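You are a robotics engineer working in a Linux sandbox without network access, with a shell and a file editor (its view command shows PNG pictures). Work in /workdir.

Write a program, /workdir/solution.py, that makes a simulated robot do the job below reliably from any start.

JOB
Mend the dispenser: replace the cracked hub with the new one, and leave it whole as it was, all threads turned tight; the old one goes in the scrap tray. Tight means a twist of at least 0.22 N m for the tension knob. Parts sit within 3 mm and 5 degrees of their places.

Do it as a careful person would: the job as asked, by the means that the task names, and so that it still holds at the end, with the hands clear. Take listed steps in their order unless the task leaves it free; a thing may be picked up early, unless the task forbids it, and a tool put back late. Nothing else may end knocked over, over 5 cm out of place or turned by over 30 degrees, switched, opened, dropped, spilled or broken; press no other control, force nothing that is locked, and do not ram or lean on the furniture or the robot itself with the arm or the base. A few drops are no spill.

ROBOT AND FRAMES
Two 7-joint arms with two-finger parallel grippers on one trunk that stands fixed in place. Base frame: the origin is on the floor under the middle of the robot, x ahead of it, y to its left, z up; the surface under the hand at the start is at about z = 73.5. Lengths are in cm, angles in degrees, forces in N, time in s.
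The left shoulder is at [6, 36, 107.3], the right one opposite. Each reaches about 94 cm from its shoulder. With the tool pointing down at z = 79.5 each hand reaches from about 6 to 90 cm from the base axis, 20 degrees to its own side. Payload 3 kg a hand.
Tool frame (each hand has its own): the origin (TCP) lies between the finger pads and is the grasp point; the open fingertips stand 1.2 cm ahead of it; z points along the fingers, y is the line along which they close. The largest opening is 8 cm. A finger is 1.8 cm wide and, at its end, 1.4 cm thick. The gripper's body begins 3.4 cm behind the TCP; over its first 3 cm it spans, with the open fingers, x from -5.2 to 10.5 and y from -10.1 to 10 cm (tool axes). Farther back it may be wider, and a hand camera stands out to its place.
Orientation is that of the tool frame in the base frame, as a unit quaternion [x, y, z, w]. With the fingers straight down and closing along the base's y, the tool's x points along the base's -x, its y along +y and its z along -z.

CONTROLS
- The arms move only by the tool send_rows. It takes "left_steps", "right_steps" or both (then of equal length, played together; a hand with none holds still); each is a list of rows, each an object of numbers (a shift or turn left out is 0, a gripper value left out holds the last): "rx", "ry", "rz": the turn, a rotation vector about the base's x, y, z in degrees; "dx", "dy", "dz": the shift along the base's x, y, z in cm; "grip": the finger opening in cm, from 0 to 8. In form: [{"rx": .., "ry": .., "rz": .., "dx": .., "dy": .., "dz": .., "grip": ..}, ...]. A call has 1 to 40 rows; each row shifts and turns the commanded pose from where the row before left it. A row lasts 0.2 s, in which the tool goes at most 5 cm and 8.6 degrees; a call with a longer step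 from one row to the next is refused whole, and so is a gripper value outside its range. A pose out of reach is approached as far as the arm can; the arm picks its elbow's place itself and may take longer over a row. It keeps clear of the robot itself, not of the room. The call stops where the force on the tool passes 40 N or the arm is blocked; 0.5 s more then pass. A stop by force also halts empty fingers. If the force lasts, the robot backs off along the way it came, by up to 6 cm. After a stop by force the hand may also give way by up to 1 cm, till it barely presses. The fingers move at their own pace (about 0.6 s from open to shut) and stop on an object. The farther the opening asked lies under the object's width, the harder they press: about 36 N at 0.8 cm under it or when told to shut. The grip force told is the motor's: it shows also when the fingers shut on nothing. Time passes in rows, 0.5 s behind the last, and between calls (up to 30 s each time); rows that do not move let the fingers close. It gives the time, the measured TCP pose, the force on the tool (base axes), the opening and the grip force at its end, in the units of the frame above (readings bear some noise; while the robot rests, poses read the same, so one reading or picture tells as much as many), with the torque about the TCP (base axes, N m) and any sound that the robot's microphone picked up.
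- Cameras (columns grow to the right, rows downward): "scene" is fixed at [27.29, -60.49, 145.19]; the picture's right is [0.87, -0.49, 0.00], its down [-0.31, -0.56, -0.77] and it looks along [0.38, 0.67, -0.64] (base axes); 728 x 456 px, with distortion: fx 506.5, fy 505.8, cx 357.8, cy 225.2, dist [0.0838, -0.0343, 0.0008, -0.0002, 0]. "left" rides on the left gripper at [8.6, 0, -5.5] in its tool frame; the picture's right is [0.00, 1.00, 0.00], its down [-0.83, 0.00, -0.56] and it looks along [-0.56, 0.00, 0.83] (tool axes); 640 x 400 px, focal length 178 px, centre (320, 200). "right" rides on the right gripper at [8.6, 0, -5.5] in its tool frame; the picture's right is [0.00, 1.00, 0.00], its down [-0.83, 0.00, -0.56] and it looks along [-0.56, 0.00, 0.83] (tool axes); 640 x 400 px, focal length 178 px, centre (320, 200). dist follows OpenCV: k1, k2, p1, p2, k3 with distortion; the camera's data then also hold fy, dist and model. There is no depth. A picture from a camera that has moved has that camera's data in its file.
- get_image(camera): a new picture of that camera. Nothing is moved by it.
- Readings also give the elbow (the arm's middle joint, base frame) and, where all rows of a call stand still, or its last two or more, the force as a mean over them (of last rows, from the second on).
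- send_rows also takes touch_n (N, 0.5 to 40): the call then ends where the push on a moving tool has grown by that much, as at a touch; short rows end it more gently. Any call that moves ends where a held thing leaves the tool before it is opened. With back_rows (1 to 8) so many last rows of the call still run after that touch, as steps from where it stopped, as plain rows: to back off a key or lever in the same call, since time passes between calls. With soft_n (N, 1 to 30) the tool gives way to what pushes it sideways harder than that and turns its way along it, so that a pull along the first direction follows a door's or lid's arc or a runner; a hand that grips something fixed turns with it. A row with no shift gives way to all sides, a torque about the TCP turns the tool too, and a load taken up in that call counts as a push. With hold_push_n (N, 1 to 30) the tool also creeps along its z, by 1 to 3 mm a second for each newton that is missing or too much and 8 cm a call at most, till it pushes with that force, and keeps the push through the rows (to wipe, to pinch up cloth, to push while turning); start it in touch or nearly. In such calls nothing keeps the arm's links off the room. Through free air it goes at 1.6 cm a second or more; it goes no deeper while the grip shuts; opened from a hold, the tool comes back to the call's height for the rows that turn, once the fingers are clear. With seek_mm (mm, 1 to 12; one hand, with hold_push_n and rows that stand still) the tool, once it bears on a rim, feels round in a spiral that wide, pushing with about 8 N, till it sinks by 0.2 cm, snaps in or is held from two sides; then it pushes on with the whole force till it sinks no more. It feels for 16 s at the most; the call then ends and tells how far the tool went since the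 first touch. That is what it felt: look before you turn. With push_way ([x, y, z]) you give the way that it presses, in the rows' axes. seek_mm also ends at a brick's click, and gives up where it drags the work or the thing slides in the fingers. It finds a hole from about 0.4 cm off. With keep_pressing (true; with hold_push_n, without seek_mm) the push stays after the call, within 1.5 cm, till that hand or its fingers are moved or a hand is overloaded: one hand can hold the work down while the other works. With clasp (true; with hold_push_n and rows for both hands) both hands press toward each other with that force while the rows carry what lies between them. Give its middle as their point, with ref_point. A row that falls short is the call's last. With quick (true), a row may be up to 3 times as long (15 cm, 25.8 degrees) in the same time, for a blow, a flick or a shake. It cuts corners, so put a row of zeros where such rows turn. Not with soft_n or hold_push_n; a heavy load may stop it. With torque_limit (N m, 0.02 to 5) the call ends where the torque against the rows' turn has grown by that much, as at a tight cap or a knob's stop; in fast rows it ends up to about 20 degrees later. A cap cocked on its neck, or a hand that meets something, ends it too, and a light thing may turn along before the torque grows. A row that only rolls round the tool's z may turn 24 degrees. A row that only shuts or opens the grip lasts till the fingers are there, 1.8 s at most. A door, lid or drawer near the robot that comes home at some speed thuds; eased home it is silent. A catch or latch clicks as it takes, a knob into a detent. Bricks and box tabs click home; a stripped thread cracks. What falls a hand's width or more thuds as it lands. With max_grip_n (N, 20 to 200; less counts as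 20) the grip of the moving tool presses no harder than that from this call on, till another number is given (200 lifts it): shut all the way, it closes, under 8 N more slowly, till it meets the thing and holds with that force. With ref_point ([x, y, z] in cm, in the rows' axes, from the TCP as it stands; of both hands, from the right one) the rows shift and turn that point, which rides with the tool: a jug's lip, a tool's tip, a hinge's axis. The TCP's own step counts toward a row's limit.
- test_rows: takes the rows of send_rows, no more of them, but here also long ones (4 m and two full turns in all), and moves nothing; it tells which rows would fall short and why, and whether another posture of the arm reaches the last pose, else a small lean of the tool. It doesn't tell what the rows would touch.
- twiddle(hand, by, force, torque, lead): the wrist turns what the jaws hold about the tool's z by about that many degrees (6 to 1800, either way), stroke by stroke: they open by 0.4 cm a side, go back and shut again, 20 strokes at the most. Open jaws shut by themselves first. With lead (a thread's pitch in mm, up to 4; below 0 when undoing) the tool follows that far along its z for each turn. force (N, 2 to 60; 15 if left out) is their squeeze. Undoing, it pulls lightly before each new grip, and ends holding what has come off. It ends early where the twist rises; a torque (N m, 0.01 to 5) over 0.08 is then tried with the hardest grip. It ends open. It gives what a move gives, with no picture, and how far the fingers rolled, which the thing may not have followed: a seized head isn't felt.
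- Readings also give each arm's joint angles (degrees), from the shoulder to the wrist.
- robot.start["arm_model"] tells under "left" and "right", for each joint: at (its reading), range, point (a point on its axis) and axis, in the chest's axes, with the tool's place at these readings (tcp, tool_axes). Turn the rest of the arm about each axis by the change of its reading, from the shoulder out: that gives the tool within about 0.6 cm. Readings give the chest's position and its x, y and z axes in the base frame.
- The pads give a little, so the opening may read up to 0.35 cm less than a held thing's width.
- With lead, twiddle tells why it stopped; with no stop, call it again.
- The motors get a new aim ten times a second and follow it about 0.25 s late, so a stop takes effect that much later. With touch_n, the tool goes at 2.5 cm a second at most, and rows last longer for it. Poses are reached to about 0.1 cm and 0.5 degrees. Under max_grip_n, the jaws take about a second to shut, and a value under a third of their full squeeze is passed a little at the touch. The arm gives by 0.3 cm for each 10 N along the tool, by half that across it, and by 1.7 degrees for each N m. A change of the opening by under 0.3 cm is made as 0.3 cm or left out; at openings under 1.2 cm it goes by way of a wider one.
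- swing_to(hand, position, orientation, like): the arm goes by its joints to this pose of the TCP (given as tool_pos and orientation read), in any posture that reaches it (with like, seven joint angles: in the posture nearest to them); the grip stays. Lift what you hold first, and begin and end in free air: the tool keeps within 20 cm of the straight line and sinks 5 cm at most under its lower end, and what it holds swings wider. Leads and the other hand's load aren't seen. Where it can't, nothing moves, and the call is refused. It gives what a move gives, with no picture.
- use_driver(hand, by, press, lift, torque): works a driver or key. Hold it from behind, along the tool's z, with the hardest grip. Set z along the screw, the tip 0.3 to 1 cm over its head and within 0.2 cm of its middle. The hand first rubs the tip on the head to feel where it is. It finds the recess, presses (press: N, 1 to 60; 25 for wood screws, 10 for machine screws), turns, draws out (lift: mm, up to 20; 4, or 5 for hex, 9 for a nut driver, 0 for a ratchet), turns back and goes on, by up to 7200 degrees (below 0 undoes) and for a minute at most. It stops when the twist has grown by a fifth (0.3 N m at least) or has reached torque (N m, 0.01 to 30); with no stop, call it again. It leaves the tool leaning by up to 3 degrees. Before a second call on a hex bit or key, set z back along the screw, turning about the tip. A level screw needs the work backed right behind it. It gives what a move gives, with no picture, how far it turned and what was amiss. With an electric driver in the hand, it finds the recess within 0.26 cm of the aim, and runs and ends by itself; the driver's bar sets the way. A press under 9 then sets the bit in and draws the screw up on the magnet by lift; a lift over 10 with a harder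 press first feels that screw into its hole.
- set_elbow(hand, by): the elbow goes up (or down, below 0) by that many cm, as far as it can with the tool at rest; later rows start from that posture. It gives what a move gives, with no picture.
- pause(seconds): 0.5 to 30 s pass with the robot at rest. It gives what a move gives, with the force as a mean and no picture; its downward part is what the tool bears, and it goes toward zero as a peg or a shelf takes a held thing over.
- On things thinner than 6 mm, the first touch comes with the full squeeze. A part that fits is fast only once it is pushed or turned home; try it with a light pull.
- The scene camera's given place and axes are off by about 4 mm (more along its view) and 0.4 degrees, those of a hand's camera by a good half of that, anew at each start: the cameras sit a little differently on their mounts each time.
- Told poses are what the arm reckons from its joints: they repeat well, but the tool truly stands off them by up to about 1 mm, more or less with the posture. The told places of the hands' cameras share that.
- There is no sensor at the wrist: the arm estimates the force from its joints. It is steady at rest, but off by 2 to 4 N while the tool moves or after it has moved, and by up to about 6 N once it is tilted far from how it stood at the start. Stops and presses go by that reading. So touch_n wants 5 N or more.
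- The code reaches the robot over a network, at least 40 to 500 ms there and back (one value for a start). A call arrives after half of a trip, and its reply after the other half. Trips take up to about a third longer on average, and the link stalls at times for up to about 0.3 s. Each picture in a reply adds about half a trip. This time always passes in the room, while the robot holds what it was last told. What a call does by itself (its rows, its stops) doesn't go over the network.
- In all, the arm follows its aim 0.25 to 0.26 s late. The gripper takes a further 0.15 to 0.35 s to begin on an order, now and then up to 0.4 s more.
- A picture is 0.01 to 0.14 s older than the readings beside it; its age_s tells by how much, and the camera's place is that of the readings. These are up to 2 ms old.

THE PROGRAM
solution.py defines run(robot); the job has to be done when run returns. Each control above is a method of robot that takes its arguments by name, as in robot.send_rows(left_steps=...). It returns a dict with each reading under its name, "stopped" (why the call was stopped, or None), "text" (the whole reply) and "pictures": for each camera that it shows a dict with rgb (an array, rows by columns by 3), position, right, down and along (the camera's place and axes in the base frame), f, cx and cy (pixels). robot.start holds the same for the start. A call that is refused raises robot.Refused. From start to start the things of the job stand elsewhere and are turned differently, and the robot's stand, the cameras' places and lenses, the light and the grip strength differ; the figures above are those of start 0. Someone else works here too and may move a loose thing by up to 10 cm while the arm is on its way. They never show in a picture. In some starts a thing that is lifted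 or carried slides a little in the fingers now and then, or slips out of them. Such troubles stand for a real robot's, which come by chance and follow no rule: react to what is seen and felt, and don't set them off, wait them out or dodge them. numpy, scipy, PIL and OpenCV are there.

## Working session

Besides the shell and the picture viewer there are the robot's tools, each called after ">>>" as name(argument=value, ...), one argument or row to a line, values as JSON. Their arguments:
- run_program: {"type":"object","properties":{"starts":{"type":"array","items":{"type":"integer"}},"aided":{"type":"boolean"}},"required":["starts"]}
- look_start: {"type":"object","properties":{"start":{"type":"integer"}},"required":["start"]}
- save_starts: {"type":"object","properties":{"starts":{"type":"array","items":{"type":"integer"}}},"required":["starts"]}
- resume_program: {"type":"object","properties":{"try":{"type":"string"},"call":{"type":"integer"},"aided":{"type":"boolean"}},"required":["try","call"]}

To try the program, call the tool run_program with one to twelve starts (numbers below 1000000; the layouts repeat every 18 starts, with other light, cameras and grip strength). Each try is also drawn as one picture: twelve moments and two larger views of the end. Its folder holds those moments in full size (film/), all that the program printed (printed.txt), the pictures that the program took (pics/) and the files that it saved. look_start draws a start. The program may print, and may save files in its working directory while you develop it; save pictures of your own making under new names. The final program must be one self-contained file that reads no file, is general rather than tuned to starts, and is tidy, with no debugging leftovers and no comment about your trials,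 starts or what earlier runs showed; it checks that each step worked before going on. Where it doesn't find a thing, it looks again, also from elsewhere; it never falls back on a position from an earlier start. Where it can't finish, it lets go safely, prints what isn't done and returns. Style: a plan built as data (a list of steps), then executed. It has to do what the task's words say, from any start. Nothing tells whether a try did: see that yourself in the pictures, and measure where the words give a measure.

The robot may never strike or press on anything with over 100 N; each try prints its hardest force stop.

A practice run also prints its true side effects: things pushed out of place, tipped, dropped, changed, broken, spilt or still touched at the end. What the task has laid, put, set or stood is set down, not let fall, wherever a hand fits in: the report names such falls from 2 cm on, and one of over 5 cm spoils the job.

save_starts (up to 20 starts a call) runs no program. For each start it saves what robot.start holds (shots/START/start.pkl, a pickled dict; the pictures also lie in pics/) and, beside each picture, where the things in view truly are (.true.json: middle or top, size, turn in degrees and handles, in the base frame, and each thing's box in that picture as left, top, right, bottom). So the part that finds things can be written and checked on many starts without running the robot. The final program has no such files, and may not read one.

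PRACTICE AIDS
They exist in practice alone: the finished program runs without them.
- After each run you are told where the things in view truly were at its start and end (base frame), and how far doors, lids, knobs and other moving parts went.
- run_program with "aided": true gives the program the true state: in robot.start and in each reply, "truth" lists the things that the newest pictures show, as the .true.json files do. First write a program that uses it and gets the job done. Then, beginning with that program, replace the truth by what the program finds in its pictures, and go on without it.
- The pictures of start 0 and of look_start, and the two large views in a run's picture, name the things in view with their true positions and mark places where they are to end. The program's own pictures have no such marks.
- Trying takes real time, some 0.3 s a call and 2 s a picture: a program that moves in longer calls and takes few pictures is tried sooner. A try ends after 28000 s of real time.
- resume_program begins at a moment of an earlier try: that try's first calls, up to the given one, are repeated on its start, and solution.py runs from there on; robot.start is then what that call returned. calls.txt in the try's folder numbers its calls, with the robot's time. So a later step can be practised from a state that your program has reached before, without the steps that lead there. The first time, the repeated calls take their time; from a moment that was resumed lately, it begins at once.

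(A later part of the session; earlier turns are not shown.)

>>> run_program(
  starts=[2,3,4,5,6,7,8,9,10,11,12,13],
  aided=true,
)

```text
start 2: the program ran to its end; ended at 741 s after 222 calls; force stops 0; side effects: none; picture: runs/013_start2/film.png
truly, at the start (base frame, cm): dispenser foot middle [63.7, 6.6, 83.3], turned -17.0 degrees; hub middle [78.3, -8.4, 75.0], turned 43.0 degrees; green film roll middle [63.7, 6.6, 80.0], turned -17.0 degrees; black roll plug middle [63.7, 6.6, 83.3], turned -17.0 degrees; dispenser grip middle [63.7, 6.6, 88.5], turned -17.0 degrees; tension knob middle [63.7, 6.6, 93.6], turned -17.0 degrees; cracked hub middle [63.7, 6.6, 76.7], turned -17.0 degrees; scrap top [61.0, -21.0, 73.9], turned -90.0 degrees; scrap tray middle [61.0, -21.0, 75.2], turned -90.0 degrees; leaflet middle [88.7, 22.7, 86.8], turned -96.0 degrees
truly, at the end (base frame, cm): dispenser foot middle [63.6, 6.6, 83.3], turned -23.0 degrees; hub middle [63.6, 6.6, 76.7], turned 22.0 degrees; green film roll middle [63.6, 6.5, 80.0], turned -27.0 degrees; black roll plug middle [63.6, 6.5, 83.3], turned -22.0 degrees; dispenser grip middle [63.7, 6.6, 88.5], turned 68.0 degrees; tension knob middle [63.6, 6.6, 93.6], turned 31.0 degrees; cracked hub middle [61.0, -21.1, 75.4], turned -18.0 degrees; scrap top [61.0, -21.0, 73.9], turned -90.0 degrees
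Done: find the things on the table.
Done: check the cameras.
Done: undo the knob and put it aside.
Done: lift off the grip.
Done: lift off the roll with its plug.
Done: put the cracked hub in the scrap tray.
Done: fit the new hub.
Done: fit the roll.
Done: fit the plug.
Done: fit the grip.
Done: screw the knob on tight.
Done: take the hands away.

start 3: the program ran to its end; ended at 677 s after 201 calls; force stops 0; side effects: none; picture: runs/013_start3/film.png
truly, at the start (base frame, cm): dispenser foot middle [73.9, 25.3, 83.3], turned -88.0 degrees; hub middle [61.1, 11.5, 75.0], turned 118.0 degrees; green film roll middle [73.9, 25.3, 80.0], turned -88.0 degrees; black roll plug middle [73.9, 25.3, 83.3], turned -88.0 degrees; dispenser grip middle [73.9, 25.3, 88.5], turned -88.0 degrees; tension knob middle [73.9, 25.3, 93.6], turned -88.0 degrees; cracked hub middle [73.9, 25.3, 76.7], turned -88.0 degrees; scrap top [71.0, -16.0, 73.9], turned -90.0 degrees; scrap tray middle [71.0, -16.0, 75.2], turned -90.0 degrees
truly, at the end (base frame, cm): dispenser foot middle [74.0, 25.2, 83.3], turned -91.0 degrees; hub middle [74.0, 25.1, 76.7], turned 115.0 degrees; green film roll middle [73.9, 25.1, 80.0], turned -88.0 degrees; black roll plug middle [74.0, 25.1, 83.3], turned -88.0 degrees; dispenser grip middle [74.0, 25.2, 88.5], turned 40.0 degrees; tension knob middle [74.0, 25.2, 93.6], turned 139.0 degrees; cracked hub middle [71.0, -16.2, 75.4], turned -122.0 degrees; scrap top [71.0, -16.0, 73.9], turned -90.0 degrees
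Done: find the things on the table.
Done: check the cameras.
Done: undo the knob and put it aside.
Done: lift off the grip.
Done: lift off the roll with its plug.
Done: put the cracked hub in the scrap tray.
Done: fit the new hub.
Done: fit the roll.
Done: fit the plug.
Done: fit the grip.
Done: screw the knob on tight.
Done: take the hands away.

start 4: the program ran to its end; ended at 703 s after 212 calls; force stops 0; side effects: none; picture: runs/013_start4/film.png
truly, at the start (base frame, cm): dispenser foot middle [55.7, 17.2, 83.3], turned -76.0 degrees; hub middle [72.7, 7.3, 75.0], turned -127.0 degrees; green film roll middle [55.7, 17.2, 80.0], turned -76.0 degrees; black roll plug middle [55.7, 17.2, 83.3], turned -76.0 degrees; dispenser grip middle [55.7, 17.2, 88.5], turned -76.0 degrees; tension knob middle [55.7, 17.2, 93.6], turned -76.0 degrees; cracked hub middle [55.7, 17.2, 76.7], turned -76.0 degrees; scrap top [58.8, -5.5, 73.9], turned 167.0 degrees; scrap tray middle [58.8, -5.5, 75.2], turned 167.0 degrees
truly, at the end (base frame, cm): dispenser foot middle [55.7, 17.2, 83.3], turned -79.0 degrees; hub middle [55.7, 17.2, 76.7], turned -175.0 degrees; green film roll middle [55.8, 17.2, 80.0], turned -70.0 degrees; black roll plug middle [55.7, 17.3, 83.3], turned -64.0 degrees; dispenser grip middle [55.7, 17.2, 88.5], turned 31.0 degrees; tension knob middle [55.7, 17.2, 93.6], turned -28.0 degrees; cracked hub middle [58.9, -5.4, 75.4], turned -75.0 degrees; scrap top [58.8, -5.5, 73.9], turned 167.0 degrees
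Done: find the things on the table.
Done: check the cameras.
Done: undo the knob and put it aside.
Done: lift off the grip.
Done: lift off the roll with its plug.
Done: put the cracked hub in the scrap tray.
Done: fit the new hub.
Done: fit the roll.
Done: fit the plug.
Done: fit the grip.
Done: screw the knob on tight.
Done: take the hands away.

start 5: the program ran to its end; ended at 597 s after 235 calls; force stops 0; side effects: none; picture: runs/013_start5/film.png
truly, at the start (base frame, cm): dispenser foot middle [80.2, 32.2, 83.3], turned -134.0 degrees; hub middle [79.5, 13.2, 75.0], turned 175.0 degrees; green film roll middle [80.2, 32.2, 80.0], turned -134.0 degrees; black roll plug middle [80.2, 32.2, 83.3], turned -134.0 degrees; dispenser grip middle [80.2, 32.2, 88.5], turned -134.0 degrees; tension knob middle [80.2, 32.2, 93.6], turned -134.0 degrees; cracked hub middle [80.2, 32.2, 76.7], turned -134.0 degrees; scrap top [85.7, -7.2, 73.9], turned 62.0 degrees; scrap tray middle [85.7, -7.2, 75.2], turned 62.0 degrees
truly, at the end (base frame, cm): dispenser foot middle [80.2, 32.2, 83.3], turned -133.0 degrees; hub middle [79.5, 13.2, 75.0], turned 175.0 degrees; green film roll middle [47.0, 20.2, 77.3], turned -134.0 degrees; black roll plug middle [47.1, 20.1, 80.6], turned -134.0 degrees; cracked hub middle [56.3, -28.0, 75.0], turned -137.0 degrees; scrap top [85.7, -7.2, 73.9], turned 62.0 degrees; scrap tray middle [85.7, -7.2, 75.2], turned 62.0 degrees
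Done: find the things on the table.
Done: check the cameras.
Done: undo the knob and put it aside.
Done: lift off the grip.
Done: lift off the roll with its plug.
Not done: put the cracked hub in the scrap tray; fit the new hub; fit the roll; fit the plug; fit the grip; screw the knob on tight; take the hands away.

start 6: the program ran to its end; ended at 717 s after 220 calls; force stops 0; side effects: none; picture: runs/013_start6/film.png
truly, at the start (base frame, cm): dispenser foot middle [72.2, 19.6, 83.3], turned -145.0 degrees; hub middle [75.6, -0.5, 75.0], turned -158.0 degrees; green film roll middle [72.2, 19.6, 80.0], turned -145.0 degrees; black roll plug middle [72.2, 19.6, 83.3], turned -145.0 degrees; dispenser grip middle [72.2, 19.6, 88.5], turned -145.0 degrees; tension knob middle [72.2, 19.6, 93.6], turned -145.0 degrees; cracked hub middle [72.2, 19.6, 76.7], turned -145.0 degrees; scrap top [66.0, -16.0, 73.9], turned -90.0 degrees; scrap tray middle [66.0, -16.0, 75.2], turned -90.0 degrees
truly, at the end (base frame, cm): dispenser foot middle [72.2, 19.4, 83.3], turned -145.0 degrees; hub middle [72.2, 19.4, 76.7], turned -114.0 degrees; green film roll middle [72.3, 19.4, 80.0], turned -146.0 degrees; black roll plug middle [72.2, 19.4, 83.3], turned -145.0 degrees; dispenser grip middle [72.1, 19.4, 88.5], turned -42.0 degrees; tension knob middle [72.2, 19.4, 93.6], turned 83.0 degrees; cracked hub middle [65.9, -16.8, 75.4], turned -144.0 degrees; scrap top [66.0, -16.0, 73.9], turned -90.0 degrees
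Done: find the things on the table.
Done: check the cameras.
Done: undo the knob and put it aside.
Done: lift off the grip.
Done: lift off the roll with its plug.
Done: put the cracked hub in the scrap tray.
Done: fit the new hub.
Done: fit the roll.
Done: fit the plug.
Done: fit the grip.
Done: screw the knob on tight.
Done: take the hands away.

start 7: the program ran to its end; ended at 395 s after 128 calls; force stops 0; side effects: none; picture: runs/013_start7/film.png
truly, at the start (base frame, cm): dispenser foot middle [64.2, 13.0, 83.3], turned -104.0 degrees; hub middle [79.3, 23.0, 75.0], turned 151.0 degrees; green film roll middle [64.2, 13.0, 80.0], turned -104.0 degrees; black roll plug middle [64.2, 13.0, 83.3], turned -104.0 degrees; dispenser grip middle [64.2, 13.0, 88.5], turned -104.0 degrees; tension knob middle [64.2, 13.0, 93.6], turned -104.0 degrees; cracked hub middle [64.2, 13.0, 76.7], turned -104.0 degrees; scrap top [66.0, -11.0, 73.9], turned -90.0 degrees; scrap tray middle [66.0, -11.0, 75.2], turned -90.0 degrees
truly, at the end (base frame, cm): dispenser foot middle [64.2, 13.0, 83.3], turned -104.0 degrees; hub middle [79.3, 23.0, 75.0], turned 151.0 degrees; green film roll middle [56.0, 46.8, 77.3], turned -105.0 degrees; black roll plug middle [56.0, 46.8, 80.6], turned -105.0 degrees; dispenser grip middle [43.9, 8.0, 77.2], turned -5.0 degrees; tension knob middle [50.0, 29.0, 74.8], turned -104.0 degrees; cracked hub middle [68.1, -14.6, 75.4], turned -119.0 degrees; scrap top [66.1, -11.1, 73.9], turned -90.0 degrees; scrap tray middle [66.1, -11.1, 75.2], turned -90.0 degrees
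Done: find the things on the table.
Done: check the cameras.
Done: undo the knob and put it aside.
Done: lift off the grip.
Done: lift off the roll with its plug.
While trying to put the cracked hub in the scrap tray: the cracked hub did not stay where it was put.
While trying to put the cracked hub in the scrap tray: the jaws shut to 0.0 cm instead of 6.0 cm on the cracked hub.
The cracked hub has been moved.
While trying to put the cracked hub in the scrap tray: things are no longer where the move was planned for.
While trying to put the cracked hub in the scrap tray: no way was found to move the cracked hub.
While trying to put the cracked hub in the scrap tray: no way was found to move the cracked hub.
While trying to put the cracked hub in the scrap tray: no way was found to move the cracked hub.
While trying to put the cracked hub in the scrap tray: no way was found to move the cracked hub.
While trying to put the cracked hub in the scrap tray: no way was found to move the cracked hub.
Not done: put the cracked hub in the scrap tray; fit the new hub; fit the roll; fit the plug; fit the grip; screw the knob on tight; take the hands away.

start 8: the program ran to its end; ended at 728 s after 220 calls; force stops 0; side effects: none; picture: runs/013_start8/film.png
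truly, at the start (base frame, cm): dispenser foot middle [68.7, 19.6, 83.3], turned -71.0 degrees; hub middle [79.2, -0.1, 75.0], turned 38.0 degrees; green film roll middle [68.7, 19.6, 80.0], turned -71.0 degrees; black roll plug middle [68.7, 19.6, 83.3], turned -71.0 degrees; dispenser grip middle [68.7, 19.6, 88.5], turned -71.0 degrees; tension knob middle [68.7, 19.6, 93.6], turned -71.0 degrees; cracked hub middle [68.7, 19.6, 76.7], turned -71.0 degrees; scrap top [71.0, -16.0, 73.9], turned -90.0 degrees; scrap tray middle [71.0, -16.0, 75.2], turned -90.0 degrees
truly, at the end (base frame, cm): dispenser foot middle [68.7, 19.5, 83.3], turned -72.0 degrees; hub middle [68.8, 19.5, 76.7], turned 81.0 degrees; green film roll middle [68.8, 19.5, 80.0], turned -72.0 degrees; black roll plug middle [68.7, 19.6, 83.3], turned -72.0 degrees; dispenser grip middle [68.7, 19.5, 88.5], turned 57.0 degrees; tension knob middle [68.7, 19.5, 93.6], turned 164.0 degrees; cracked hub middle [70.8, -14.3, 75.4], turned -80.0 degrees; scrap top [71.0, -16.0, 73.9], turned -90.0 degrees
Done: find the things on the table.
Done: check the cameras.
Done: undo the knob and put it aside.
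Done: lift off the grip.
Done: lift off the roll with its plug.
Done: put the cracked hub in the scrap tray.
Done: fit the new hub.
Done: fit the roll.
Done: fit the plug.
Done: fit the grip.
Done: screw the knob on tight.
Done: take the hands away.

start 9: the program ran to its end; ended at 387 s after 112 calls; force stops 0; side effects: none; picture: runs/013_start9/film.png
truly, at the start (base frame, cm): dispenser foot middle [69.6, 21.2, 83.3], turned -121.0 degrees; hub middle [78.0, 6.6, 75.0], turned -13.0 degrees; green film roll middle [69.6, 21.2, 80.0], turned -121.0 degrees; black roll plug middle [69.6, 21.2, 83.3], turned -121.0 degrees; dispenser grip middle [69.6, 21.2, 88.5], turned -121.0 degrees; tension knob middle [69.6, 21.2, 93.6], turned -121.0 degrees; cracked hub middle [69.6, 21.2, 76.7], turned -121.0 degrees; scrap top [66.0, -11.0, 73.9], turned -90.0 degrees; scrap tray middle [66.0, -11.0, 75.2], turned -90.0 degrees
truly, at the end (base frame, cm): dispenser foot middle [69.6, 21.2, 83.3], turned -120.0 degrees; hub middle [78.0, 6.6, 75.0], turned -13.0 degrees; green film roll middle [53.0, 47.0, 77.3], turned -114.0 degrees; black roll plug middle [53.0, 47.0, 80.6], turned -92.0 degrees; dispenser grip middle [52.8, 8.0, 77.2], turned -32.0 degrees; tension knob middle [50.1, 29.0, 74.8], turned -120.0 degrees; cracked hub middle [65.6, -10.1, 75.4], turned -100.0 degrees; scrap top [66.0, -11.0, 73.9], turned -90.0 degrees; scrap tray middle [66.0, -11.0, 75.2], turned -90.0 degrees
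Done: find the things on the table.
Done: check the cameras.
Done: undo the knob and put it aside.
Done: lift off the grip.
Done: lift off the roll with its plug.
While trying to put the cracked hub in the scrap tray: the cracked hub did not stay where it was put.
While trying to put the cracked hub in the scrap tray: no way was found to move the cracked hub.
While trying to put the cracked hub in the scrap tray: no way was found to move the cracked hub.
While trying to put the cracked hub in the scrap tray: no way was found to move the cracked hub.
While trying to put the cracked hub in the scrap tray: no way was found to move the cracked hub.
While trying to put the cracked hub in the scrap tray: no way was found to move the cracked hub.
While trying to put the cracked hub in the scrap tray: no way was found to move the cracked hub.
While trying to put the cracked hub in the scrap tray: no way was found to move the cracked hub.
Not done: put the cracked hub in the scrap tray; fit the new hub; fit the roll; fit the plug; fit the grip; screw the knob on tight; take the hands away.

start 10: the program ran to its end; ended at 660 s after 201 calls; force stops 0; side effects: none; picture: runs/013_start10/film.png
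truly, at the start (base frame, cm): dispenser foot middle [60.4, 8.1, 83.3], turned -114.0 degrees; hub middle [68.7, -7.6, 75.0], turned 84.0 degrees; green film roll middle [60.4, 8.1, 80.0], turned -114.0 degrees; black roll plug middle [60.4, 8.1, 83.3], turned -114.0 degrees; dispenser grip middle [60.4, 8.1, 88.5], turned -114.0 degrees; tension knob middle [60.3, 8.1, 93.6], turned -114.0 degrees; cracked hub middle [60.4, 8.1, 76.7], turned -114.0 degrees; scrap top [56.0, -26.0, 73.9], turned -90.0 degrees; scrap tray middle [56.0, -26.0, 75.2], turned -90.0 degrees
truly, at the end (base frame, cm): dispenser foot middle [60.3, 8.1, 83.3], turned -116.0 degrees; hub middle [60.4, 8.1, 76.7], turned 83.0 degrees; green film roll middle [60.3, 8.0, 80.0], turned -132.0 degrees; black roll plug middle [60.3, 8.0, 83.3], turned -131.0 degrees; dispenser grip middle [60.3, 8.1, 88.5], turned -29.0 degrees; tension knob middle [60.3, 8.1, 93.6], turned -76.0 degrees; cracked hub middle [55.9, -26.4, 75.4], turned -111.0 degrees; scrap top [56.0, -26.0, 73.9], turned -90.0 degrees
Done: find the things on the table.
Done: check the cameras.
Done: undo the knob and put it aside.
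Done: lift off the grip.
Done: lift off the roll with its plug.
Done: put the cracked hub in the scrap tray.
Done: fit the new hub.
Done: fit the roll.
Done: fit the plug.
Done: fit the grip.
Done: screw the knob on tight.
Done: take the hands away.

start 11: the program ran to its end; ended at 481 s after 163 calls; force stops 0; side effects: none; picture: runs/013_start11/film.png
truly, at the start (base frame, cm): dispenser foot middle [69.2, 10.0, 83.3], turned -72.0 degrees; hub middle [79.7, -6.5, 75.0], turned -38.0 degrees; green film roll middle [69.2, 10.0, 80.0], turned -72.0 degrees; black roll plug middle [69.2, 10.0, 83.3], turned -72.0 degrees; dispenser grip middle [69.2, 10.0, 88.5], turned -72.0 degrees; tension knob middle [69.2, 10.0, 93.6], turned -72.0 degrees; cracked hub middle [69.2, 10.0, 76.7], turned -72.0 degrees; scrap top [66.0, -16.0, 73.9], turned -90.0 degrees; scrap tray middle [66.0, -16.0, 75.2], turned -90.0 degrees
truly, at the end (base frame, cm): dispenser foot middle [69.2, 10.0, 83.3], turned -72.0 degrees; hub middle [44.1, -15.9, 75.0], turned -47.0 degrees; green film roll middle [53.1, 37.9, 77.3], turned -73.0 degrees; black roll plug middle [53.1, 37.9, 80.6], turned -73.0 degrees; dispenser grip middle [49.9, 1.9, 77.2], turned 27.0 degrees; tension knob middle [50.2, 20.2, 74.8], turned -63.0 degrees; cracked hub middle [65.8, -15.1, 75.4], turned -73.0 degrees; scrap top [66.0, -16.0, 73.9], turned -90.0 degrees; scrap tray middle [66.0, -16.0, 75.2], turned -90.0 degrees
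Done: find the things on the table.
Done: check the cameras.
While trying to undo the knob and put it aside: the knob has slipped out of the jaws.
Done: undo the knob and put it aside.
Done: lift off the grip.
Done: lift off the roll with its plug.
Done: put the cracked hub in the scrap tray.
While trying to fit the new hub: the new hub is not where it was.
The new hub has been moved.
While trying to fit the new hub: things are no longer where the move was planned for.
While trying to fit the new hub: the left arm fell short of its aim.
While trying to fit the new hub: the left arm fell short of its aim.
While trying to fit the new hub: the left arm fell short of its aim.
While trying to fit the new hub: the left arm fell short of its aim.
While trying to fit the new hub: the left arm fell short of its aim.
Not done: fit the new hub; fit the roll; fit the plug; fit the grip; screw the knob on tight; take the hands away.

start 12: the program ran to its end; ended at 755 s after 243 calls; force stops 0; side effects: none; picture: runs/013_start12/film.png
truly, at the start (base frame, cm): dispenser foot middle [64.2, 8.3, 83.3], turned -99.0 degrees; hub middle [85.5, 19.0, 75.0], turned 138.0 degrees; green film roll middle [64.2, 8.3, 80.0], turned -99.0 degrees; black roll plug middle [64.2, 8.3, 83.3], turned -99.0 degrees; dispenser grip middle [64.2, 8.3, 88.5], turned -99.0 degrees; tension knob middle [64.2, 8.3, 93.6], turned -99.0 degrees; cracked hub middle [64.2, 8.3, 76.7], turned -99.0 degrees; scrap top [66.0, -16.0, 73.9], turned -90.0 degrees; scrap tray middle [66.0, -16.0, 75.2], turned -90.0 degrees
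truly, at the end (base frame, cm): dispenser foot middle [64.1, 8.2, 83.3], turned -99.0 degrees; hub middle [64.1, 8.2, 76.7], turned 108.0 degrees; green film roll middle [64.2, 8.2, 80.0], turned -84.0 degrees; black roll plug middle [64.1, 8.2, 83.3], turned -84.0 degrees; dispenser grip middle [64.1, 8.2, 88.5], turned -9.0 degrees; tension knob middle [64.1, 8.2, 93.6], turned 87.0 degrees; cracked hub middle [66.1, -15.9, 75.4], turned -132.0 degrees; scrap top [66.0, -16.0, 73.9], turned -90.0 degrees
Done: find the things on the table.
Done: check the cameras.
Done: undo the knob and put it aside.
Done: lift off the grip.
Done: lift off the roll with its plug.
Done: put the cracked hub in the scrap tray.
Done: fit the new hub.
While trying to fit the roll: the roll is not where it was.
While trying to fit the roll: the roll is not where it was.
Done: fit the roll.
Done: fit the plug.
Done: fit the grip.
Done: screw the knob on tight.
Done: take the hands away.

start 13: the program ran to its end; ended at 226 s after 42 calls; force stops 0; side effects: fd knob is still touched; picture: runs/013_start13/film.png
truly, at the start (base frame, cm): dispenser foot middle [67.2, -1.6, 83.3], turned -73.0 degrees; hub middle [87.1, -10.4, 75.0], turned -88.0 degrees; green film roll middle [67.2, -1.6, 80.0], turned -73.0 degrees; black roll plug middle [67.2, -1.6, 83.3], turned -73.0 degrees; dispenser grip middle [67.2, -1.6, 88.5], turned -73.0 degrees; tension knob middle [67.2, -1.6, 93.6], turned -73.0 degrees; cracked hub middle [67.2, -1.6, 76.7], turned -73.0 degrees; scrap top [71.0, -26.0, 73.9], turned -90.0 degrees; scrap tray middle [71.0, -26.0, 75.2], turned -90.0 degrees
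truly, at the end (base frame, cm): dispenser foot middle [67.2, -1.6, 83.3], turned -73.0 degrees; hub middle [87.1, -10.4, 75.0], turned -88.0 degrees; green film roll middle [67.2, -1.6, 80.0], turned -73.0 degrees; black roll plug middle [67.2, -1.6, 83.3], turned -73.0 degrees; dispenser grip middle [67.2, -1.7, 88.5], turned 137.0 degrees; tension knob middle [67.2, -1.7, 96.5], turned -13.0 degrees; cracked hub middle [67.2, -1.6, 76.7], turned -73.0 degrees; scrap top [71.0, -26.0, 73.9], turned -90.0 degrees; scrap tray middle [71.0, -26.0, 75.2], turned -90.0 degrees; leaflet middle [104.8, -3.9, 86.8], turned -95.0 degrees
Done: find the things on the table.
Done: check the cameras.
While trying to undo the knob and put it aside: no way was found to put the knob down.
While trying to undo the knob and put it aside: no way was found to put the knob down.
While trying to undo the knob and put it aside: no way was found to put the knob down.
While trying to undo the knob and put it aside: no way was found to put the knob down.
While trying to undo the knob and put it aside: no way was found to put the knob down.
While trying to undo the knob and put it aside: no way was found to put the knob down.
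While trying to undo the knob and put it aside: no way was found to put the knob down.
While trying to undo the knob and put it aside: no way was found to put the knob down.
Not done: undo the knob and put it aside; lift off the grip; lift off the roll with its plug; put the cracked hub in the scrap tray; fit the new hub; fit the roll; fit the plug; fit the grip; screw the knob on tight; take the hands away.
```

```bash
cd /workdir; ls; wc -l src/*.py devtail.py; cat src/10_geom.py src/20_arm.py src/30_things.py
```

```text
base0.py
build.sh
dev.py
devtail.py
ed.py
mont.py
pics
pr.sh
rl.py
runs
shots
solution.py
src
start0
t1.py
t10.py
t2.py
t3.py
t4.py
t5.py
t6.py
t7.py
t8.py
t9.py
tplan.py
v
  112 src/10_geom.py
  102 src/20_arm.py
  183 src/30_things.py
  374 src/40_vision.py
  105 src/50_hand.py
  112 src/60_bench.py
  212 src/70_planner.py
  337 src/80_job.py
   40 src/90_run.py
   56 devtail.py
 1633 total
import copy
from collections import namedtuple

import cv2
import numpy as np
from scipy.spatial.transform import Rotation

UP = np.array([0.0, 0.0, 1.0])
TABLE = 73.5
ROD_TIP = 19.6
HOVER = TABLE + 33


# ---------------------------------------------------------------- geometry

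def unit(v):
    v = np.asarray(v, float)
    return v / np.maximum(np.linalg.norm(v, axis=-1, keepdims=True), 1e-9)


def heading(degrees):
    return np.array([np.cos(np.radians(degrees)), np.sin(np.radians(degrees)), 0.0])


def bearing(v):
    return float(np.degrees(np.arctan2(v[1], v[0])))


def angle_between(a, b):
    return float(np.degrees(np.arccos(np.clip(unit(a) @ unit(b), -1, 1))))


def ramp(x, low, high):
    return np.clip((x - low) / (high - low), 0, 1)


def turn(vector):
    """Rotation matrix of a rotation vector in radians."""
    return Rotation.from_rotvec(vector).as_matrix()


def turn_between(a, b):
    """The shortest rotation that takes direction a to direction b."""
    return turn(unit(np.cross(a, b)) * np.radians(angle_between(a, b)))


def at_height(p, z):
    return np.array([p[0], p[1], z], float)


def tool_axes(azimuth, tilt):
    """Jaws level, camera on the azimuth's side, fingers leaning that way by tilt from straight down."""
    ahead, t = heading(azimuth), np.radians(tilt)
    z = ahead * np.sin(t) - UP * np.cos(t)
    x = ahead * np.cos(t) + UP * np.sin(t)
    return np.column_stack([x, np.cross(z, x), z])


class Pose:
    """A position with its axes as columns, or a stack of them."""

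    def __init__(self, position, axes):
        self.position, self.axes = np.asarray(position, float), np.asarray(axes, float)

    @staticmethod
    def stack(poses):
        return Pose([p.position for p in poses], [p.axes for p in poses])

    def __getitem__(self, index):
        return Pose(self.position[index], self.axes[index])

    @property
    def azimuth(self):
        return bearing(np.cross(UP, self.axes[:, 1]))

    def shifted(self, shift):
        return Pose(self.position + shift, self.axes)

    def backed(self, by):
        return self.shifted(-by * self.axes[..., 2])

    def raised_to(self, z):
        return self.shifted(np.maximum(z - self.position[..., 2], 0)[..., None] * UP)

    def outer(self, local):
        """A pose given in this frame, in the base frame."""
        return Pose(self.position + self.axes @ local.position, self.axes @ local.axes)

    def inner(self, pose):
        """A pose given in the base frame, in this frame."""
        return Pose((pose.position - self.position) @ self.axes, self.axes.T @ pose.axes)

    def place(self, spheres):
        """Spheres (x, y, z, radius) given in this frame, in the base frame."""
        centres = spheres[:, :3] @ np.swapaxes(self.axes, -1, -2) + self.position[..., None, :]
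        return np.concatenate([centres, np.broadcast_to(spheres[:, 3:], centres.shape[:-1] + (1,))], -1)

    def way_to(self, other):
        """The shift and the rotation vector that lead to another pose."""
        return other.position - self.position, Rotation.from_matrix(other.axes @ np.swapaxes(self.axes, -1, -2)).as_rotvec()

    def towards(self, other, share):
        shift, spin = self.way_to(other)
        return Pose(self.position + shift * share, turn(spin * share) @ self.axes)

    def steps_to(self, other, step, degrees):
        """Evenly spaced poses up to another one."""
        shift, spin = (np.linalg.norm(v, axis=-1).max() for v in self.way_to(other))
        count = int(np.ceil(max(shift / step, np.degrees(spin) / degrees, 1)))
        return [self.towards(other, k / count) for k in range(1, count + 1)]


# ---------------------------------------------------------------- model of an arm

def hand_spheres(opening):
    """Spheres (x, y, z, radius) in the tool frame that cover the hand, its camera and the flange."""
    s = [(0, y, -5.5, 2.2) for y in np.linspace(-8.3, 8.3, 9)]
    s += [(0, y, -8.8, 2.8) for y in np.linspace(-7.6, 7.6, 7)]
    s += [(x, y, -3.6, 0.2) for x in (-1.6, 1.6) for y in np.linspace(-9.6, 9.6, 9)]
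    s += [(x, y, z, 0.1) for x in (-5.1, -3) for y in (-1.5, 0, 1.5) for z in (-4.6, -8)]
    s += [(9.3, 0, -6.7, 1.9), (6.3, 0, -7.9, 0.8), (4, 0, -8.9, 0.8)]
    s += [(0, 0, -14, 5.0)]
    for side in (-1, 1):
        s += [(-1.5, 6 * side, -12.5, 2.4), (1.5, 6 * side, -12.5, 2.4), (0, 9 * side, -10.5, 1.8)]
        s += [(0, side * (opening / 2 + 0.7), 0.25, 0.95), (0, side * (opening / 2 + 1.8), -2.2, 1.1)]
    return np.array(s, float)


def finger_spheres(opening):
    """Spheres in the tool frame that cover the fingers as the hand's own camera sees them."""
    shape = [(x, 0.75, z, 0.75) for x in (-0.4, 0.4) for z in (0.7, -0.3)]
    shape += [(x, y, z, 0.9) for x in (-0.4, 0.5) for y, z in ((1.3, -0.3), (1.8, -1.3), (2.2, -2.2), (2.3, -3.1), (3.0, -3.1))]
    return np.array([(x, side * (opening / 2 + y), z, r) for side in (-1, 1) for x, y, z, r in shape])


class Arm:
    """Kinematics and rough shape of one arm; all methods work on stacks of postures (degrees)."""

    def __init__(self, model, chest, chest_axes):
        frame = np.array(chest_axes, float).T
        self.zero = np.array(model["at"], float)
        self.low, self.high = np.array(model["range"], float).T
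        self.points = np.array(model["point"]) @ frame.T + chest
        self.axes = unit(np.array(model["axis"]) @ frame.T)
        self.tcp = frame @ model["tcp"] + chest
        self.tool = Rotation.from_matrix(frame @ np.array(model["tool_axes"]).T).as_matrix()
        self.shoulder = self.points[0]
        self.cross = np.array([np.cross(np.eye(3), a) for a in self.axes])
        self.links, self.spheres = self._cover()

    def _cover(self):
        shoulder, elbow, wrist = self.points[[1, 3, 4]]
        along = self.axes[4] * np.sign(self.axes[4] @ (wrist - elbow))
        side, down = -np.sign(shoulder[1]) * self.axes[5], self.tool[:, 2]
        out = unit((self.tcp - wrist) - down * (down @ (self.tcp - wrist)))
        cover = [(2, shoulder + (self.points[2] - shoulder) * k, 7.5) for k in (0, 0.35, 0.7)]
        cover += [(3, elbow + self.axes[3] * k, 7.0) for k in (-5, 5)]
        cover += [(4, wrist - along * a + side * b, r) for a, b, r in
                  ((31, 0, 6.5), (23, 0, 6.3), (17, 4.5, 5.5), (11, 8, 4.5), (5.5, 8.5, 4.5), (0, 7.5, 5.4), (0, 3.5, 5.4))]
        cover += [(5, wrist + out * a + down * b, r) for a, b, r in
                  ((0, 0, 5.6), (4.5, 0, 5.6), (8.8, 2, 5.0), (8.8, -3.8, 5.3))]
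        return np.array([c[0] for c in cover]), np.array([[*c[1], c[2]] for c in cover])

    def chain(self, q):
        """Rotation and shift of every link against the posture that the model was given in."""
        angle = np.radians(np.atleast_2d(q) - self.zero)[..., None, None]
        each = np.eye(3) + np.sin(angle) * self.cross + (1 - np.cos(angle)) * (self.cross @ self.cross)
        offset = self.points - np.einsum("njab,jb->nja", each, self.points)
        rot, shift = each.copy(), offset.copy()
        for j in range(1, 7):
            shift[:, j] = shift[:, j - 1] + np.einsum("nab,nb->na", rot[:, j - 1], offset[:, j])
            rot[:, j] = rot[:, j - 1] @ each[:, j]
        return rot, shift

    def pose(self, q):
        rot, shift = self.chain(q)
        return Pose(rot[:, 6] @ self.tcp + shift[:, 6], rot[:, 6] @ self.tool)

    def body(self, q):
        """Spheres that cover the links, shaped (postures, spheres, 4)."""
        rot, shift = self.chain(q)
        centres = np.einsum("nsab,sb->nsa", rot[:, self.links], self.spheres[:, :3]) + shift[:, self.links]
        return np.concatenate([centres, np.broadcast_to(self.spheres[:, 3:], centres.shape[:2] + (1,))], 2)

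    def slack(self, q):
        """Degrees left to the nearest end of a joint's range."""
        return np.minimum(q - self.low, self.high - q).min(-1)

    def solve(self, q, poses, rounds=3, relax=0.0):
        """Least joint motion from q to the poses, and what is left of the way (cm).

        With relax the elbow also drifts to where the joints are furthest from their ends.
        """
        q = np.array(np.atleast_2d(q), float)
        for k in range(rounds + 1):
            rot, shift = self.chain(q)
            tcp = rot[:, 6] @ self.tcp + shift[:, 6]
            way, twist = Pose(tcp, rot[:, 6] @ self.tool).way_to(poses)
            miss = np.concatenate([way, 30 * twist], 1)
            if k == rounds:
                return q, np.linalg.norm(miss, axis=1)
            axis = np.einsum("njab,jb->nja", rot, self.axes)
            point = np.einsum("njab,jb->nja", rot, self.points) + shift
            jac = np.concatenate([np.cross(axis, tcp[:, None] - point), 30 * axis], 2)
            inverse = jac @ np.linalg.inv(jac.transpose(0, 2, 1) @ jac + 0.5 * np.eye(6))
            step = np.einsum("nja,na->nj", inverse, miss)
            if relax and k < rounds - 3:
                off = (2 * q - self.low - self.high) / (self.high - self.low)
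                pull = -relax * (off ** 3 + off * np.array([0.2, 0, 0.7, 0, 0, 0, 0]))
                step += pull - np.einsum("nja,na->nj", inverse, np.einsum("nja,nj->na", jac, pull))
            step /= np.maximum(1, np.abs(step).max(1, keepdims=True) / 0.4)
            q = np.clip(q + np.degrees(step), self.low, self.high)


# ---------------------------------------------------------------- the things

def lathe(*profile):
    """Points on a convex turned piece, from (radius, height) pairs."""
    a = np.linspace(0, 2 * np.pi, 56, endpoint=False)
    return np.vstack([np.column_stack([r * np.cos(a), r * np.sin(a), np.full(a.size, z)]) for r, z in profile])


def six_lobes(*profile):
    """Points on a piece with six rounded corners, from (radius, height) pairs."""
    a = np.radians(np.add.outer(np.arange(0, 360, 60), [-6.7, 0, 6.7]).ravel())
    return np.vstack([np.column_stack([r * np.cos(a), r * np.sin(a), np.full(a.size, z)]) for r, z in profile])


def rounded_box(length, width, height, radius):
    points = lathe((radius, 0), (radius, height))
    points[:, :2] += np.sign(points[:, :2]) * (np.array([length, width]) / 2 - radius)
    return points


class Thing:
    """A thing of known shape. Its origin is the middle of its underside, its z its axis as assembled.

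    pieces: convex point sets that make up what is seen of it; solids: cylinders (radius, bottom, top)
    that contain it; bore: radius of its hole; rests: the tilts at which it can lie on the table;
    spins: for a thing that is not round, the turns about its axis from which to start fitting it.
    place says what bears it: "table", "tray", "rod", "roll" or "hand".
    """

    def __init__(self, name, colour, pieces, solids=(), bore=0.0, rests=(0,), spins=()):
        self.name, self.colour, self.pieces, self.solids = name, colour, pieces, solids
        self.bore, self.rests, self.spins = bore, rests, spins
        self.height = max(p[:, 2].max() for p in pieces)
        self.radius = max(np.hypot(p[:, 0], p[:, 1]).max() for p in pieces)
        self.position, self.axes = None, np.eye(3)
        self.place = "table"

    @property
    def pose(self):
        return Pose(self.position, self.axes)

    @property
    def axis(self):
        return self.axes[:, 2]

    @property
    def middle(self):
        return self.point(self.height / 2)

    @property
    def tilt(self):
        return angle_between(self.axis, UP)

    def point(self, height):
        return self.position + self.axis * height

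    def at(self, position, axes=None):
        """A copy at another pose."""
        other = copy.copy(self)
        other.position, other.axes = np.array(position, float), self.axes if axes is None else axes
        return other

    def resting(self, middle, tilt=0.0, azimuth=0.0, floor=TABLE):
        """A copy that lies on the floor under middle, its axis leaning by tilt towards azimuth."""
        axes = turn(UP * np.radians(azimuth)) @ turn([0, np.radians(tilt), 0])
        lowest = min((p @ axes[2]).min() for p in self.pieces)
        return self.at(at_height(middle - axes[:, 2] * self.height / 2, floor - lowest), axes)

    def adopt(self, other):
        self.position, self.axes = other.position, other.axes

    def surfaces(self):
        return [p @ self.axes.T + self.position for p in self.pieces]

    def blockers(self):
        return self.surfaces()

    def distance(self, points):
        """Signed distance of points from it."""
        local = (points - self.position) @ self.axes
        across, along = np.hypot(local[..., 0], local[..., 1]), local[..., 2]
        return np.min([outside(across - r, np.abs(along - (a + b) / 2) - (b - a) / 2) for r, a, b in self.solids], 0)


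def outside(*gaps):
    """Signed distance from a solid, from the signed distances to its sides."""
    gaps = np.array(gaps)
    return np.linalg.norm(np.maximum(gaps, 0), axis=0) + np.minimum(gaps.max(0), 0)


# How the jaws take a part: the angle between the fingers and its axis, the height on its axis,
# how far ahead of the TCP that point lies, and the part's width there.
Grasp = namedtuple("Grasp", "angle height ahead width")


class Part(Thing):
    """A part that goes on the rod.

    seat: height of its underside over the table when fitted; fitting: the grasp that passes along the rod;
    waist: height and width at which it is taken when not upright; topple: tilt from which it rights itself.
    """

    def __init__(self, *shape, seat, fitting, waist, topple=0):
        super().__init__(*shape)
        self.seat, self.fitting, self.waist, self.topple = seat, fitting, waist, topple
        self.place = "rod"

    def spheres(self):
        """Spheres in its own frame that cover it."""
        centres = np.vstack([lathe(*[(radius - 0.4, z) for z in np.linspace(low + 0.4, top - 0.4, int((top - low) / 1.5) + 2)])[::7]
                             for radius, low, top in self.solids])
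        return np.column_stack([centres, np.full(len(centres), 0.5)])


class Foot(Thing):
    ROD = lathe(*[(0.5, z) for z in np.linspace(1.2, ROD_TIP, 12)])[::4]

    def blockers(self):
        return self.surfaces() + [self.ROD @ self.axes.T + self.position]


class Tray(Thing):
    HALF, FLOOR = np.array([7.0, 6.0]), 0.4

    def distance(self, points):
        local = (points - self.position) @ self.axes
        gaps = np.abs(local[..., :2]) - self.HALF
        wall = np.abs(outside(gaps[..., 0], gaps[..., 1]) + 0.2) - 0.2
        return outside(wall, local[..., 2] - self.height)

    def holds(self, thing, margin=0.0):
        return bool(np.all(np.abs((thing.middle - self.position) @ self.axes)[:2] < self.HALF - margin))


class Leaflet(Thing):
    """The leaning board. Its origin is the middle of its lower edge and its x points behind it."""
    HALF, LEAN, TOP, DEPTH = 21.0, 14.0, 26.3, 19.3

    def __init__(self):
        board = np.array([[k * self.LEAN, y, k * self.TOP] for k in np.linspace(0, 1, 8)
                          for y in np.linspace(-self.HALF, self.HALF, 10)])
        super().__init__("leaflet", "paper", [board])

    def distance(self, points):
        x, y, z = np.moveaxis((points - self.position) @ self.axes, -1, 0)
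        front = (z * self.LEAN - x * self.TOP) / np.hypot(self.LEAN, self.TOP)
        return outside(np.maximum(np.maximum(front, z - self.TOP), x - self.DEPTH), np.abs(y) - self.HALF)

    def screens(self, eye, points):
        """Whether the board stands between the eye and each of the points."""
        e, p = (eye - self.position) @ self.axes, (points - self.position) @ self.axes
        normal = np.array([-self.TOP, 0, self.LEAN])
        share = (e @ normal) / ((e - p) @ normal + 1e-9)
        hit = e + (p - e) * share[:, None]
        return (share > 0) & (share < 1) & (np.abs(hit[:, 1]) < self.HALF + 1) & (hit[:, 2] > -1) & (hit[:, 2] < self.TOP + 1)


def make_things():
    hub = [lathe((3, 0), (3, 1)), lathe((1.8, 1), (1.8, 2.2), (1.53, 3))], [(3, 0, 1), (1.8, 1, 3)], 0.58, (0, 121, 180)
    hub_handling = dict(seat=1.7, fitting=Grasp(67, 2.55, 0.45, 3.55), waist=(0.5, 5.95), topple=26)
    knob_head = np.vstack([six_lobes((1.95, 1.1), (2.19, 1.33), (2.19, 2.44)), lathe((1.81, 2.72))])
    things = [
        Leaflet(),
        Foot("foot", "blue", [lathe((6.5, 0), (6.5, 1.0), (6.35, 1.2))], [(6.5, 0, 1.2), (0.5, 0, ROD_TIP)]),
        Tray("tray", "black", [rounded_box(14, 12, 3.5, 1.2)], spins=(0,)),
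        Part("new hub", "orange", *hub, **hub_handling),
        Part("cracked hub", "grey", *hub, **hub_handling),
        Part("roll", "green", [lathe((2.7, 0), (2.7, 7.6))], [(2.7, 0, 7.6)], 0.0, (0, 90),
             seat=2.7, fitting=Grasp(78, 6.4, 0.3, 5.3), waist=(4.8, 5.3)),
        Part("plug", "black", [lathe((1.53, 0), (1.8, 0.8), (1.8, 2)), lathe((2.8, 2), (2.8, 3))],
             [(1.8, 0, 2), (2.8, 2, 3)], 0.58, (0, 58, 180),
             seat=8.3, fitting=Grasp(67, 2.7, 0.45, 5.55), waist=(2.5, 5.55), topple=10),
        Part("grip", "yellow", [lathe((1.7, 0), (1.7, 7.5))], [(1.7, 0, 7.5)], 0.68, (0, 90),
             seat=11.3, fitting=Grasp(0, 6.2, 0, 3.35), waist=(5.2, 3.35)),
        Part("knob", "red", [lathe((1.17, 0), (1.17, 1.1)), knob_head],
             [(1.2, 0, 1.1), (2.2, 1.1, 2.7)], 0.0, (0, 54, 180), (0, 20, 40),
             seat=18.8, fitting=Grasp(0, 2.3, 0, 4.1), waist=(1.95, 4.1), topple=8),
    ]
    things = {t.name: t for t in things}
    things["new hub"].place, things["plug"].place = "table", "roll"
    return things
```

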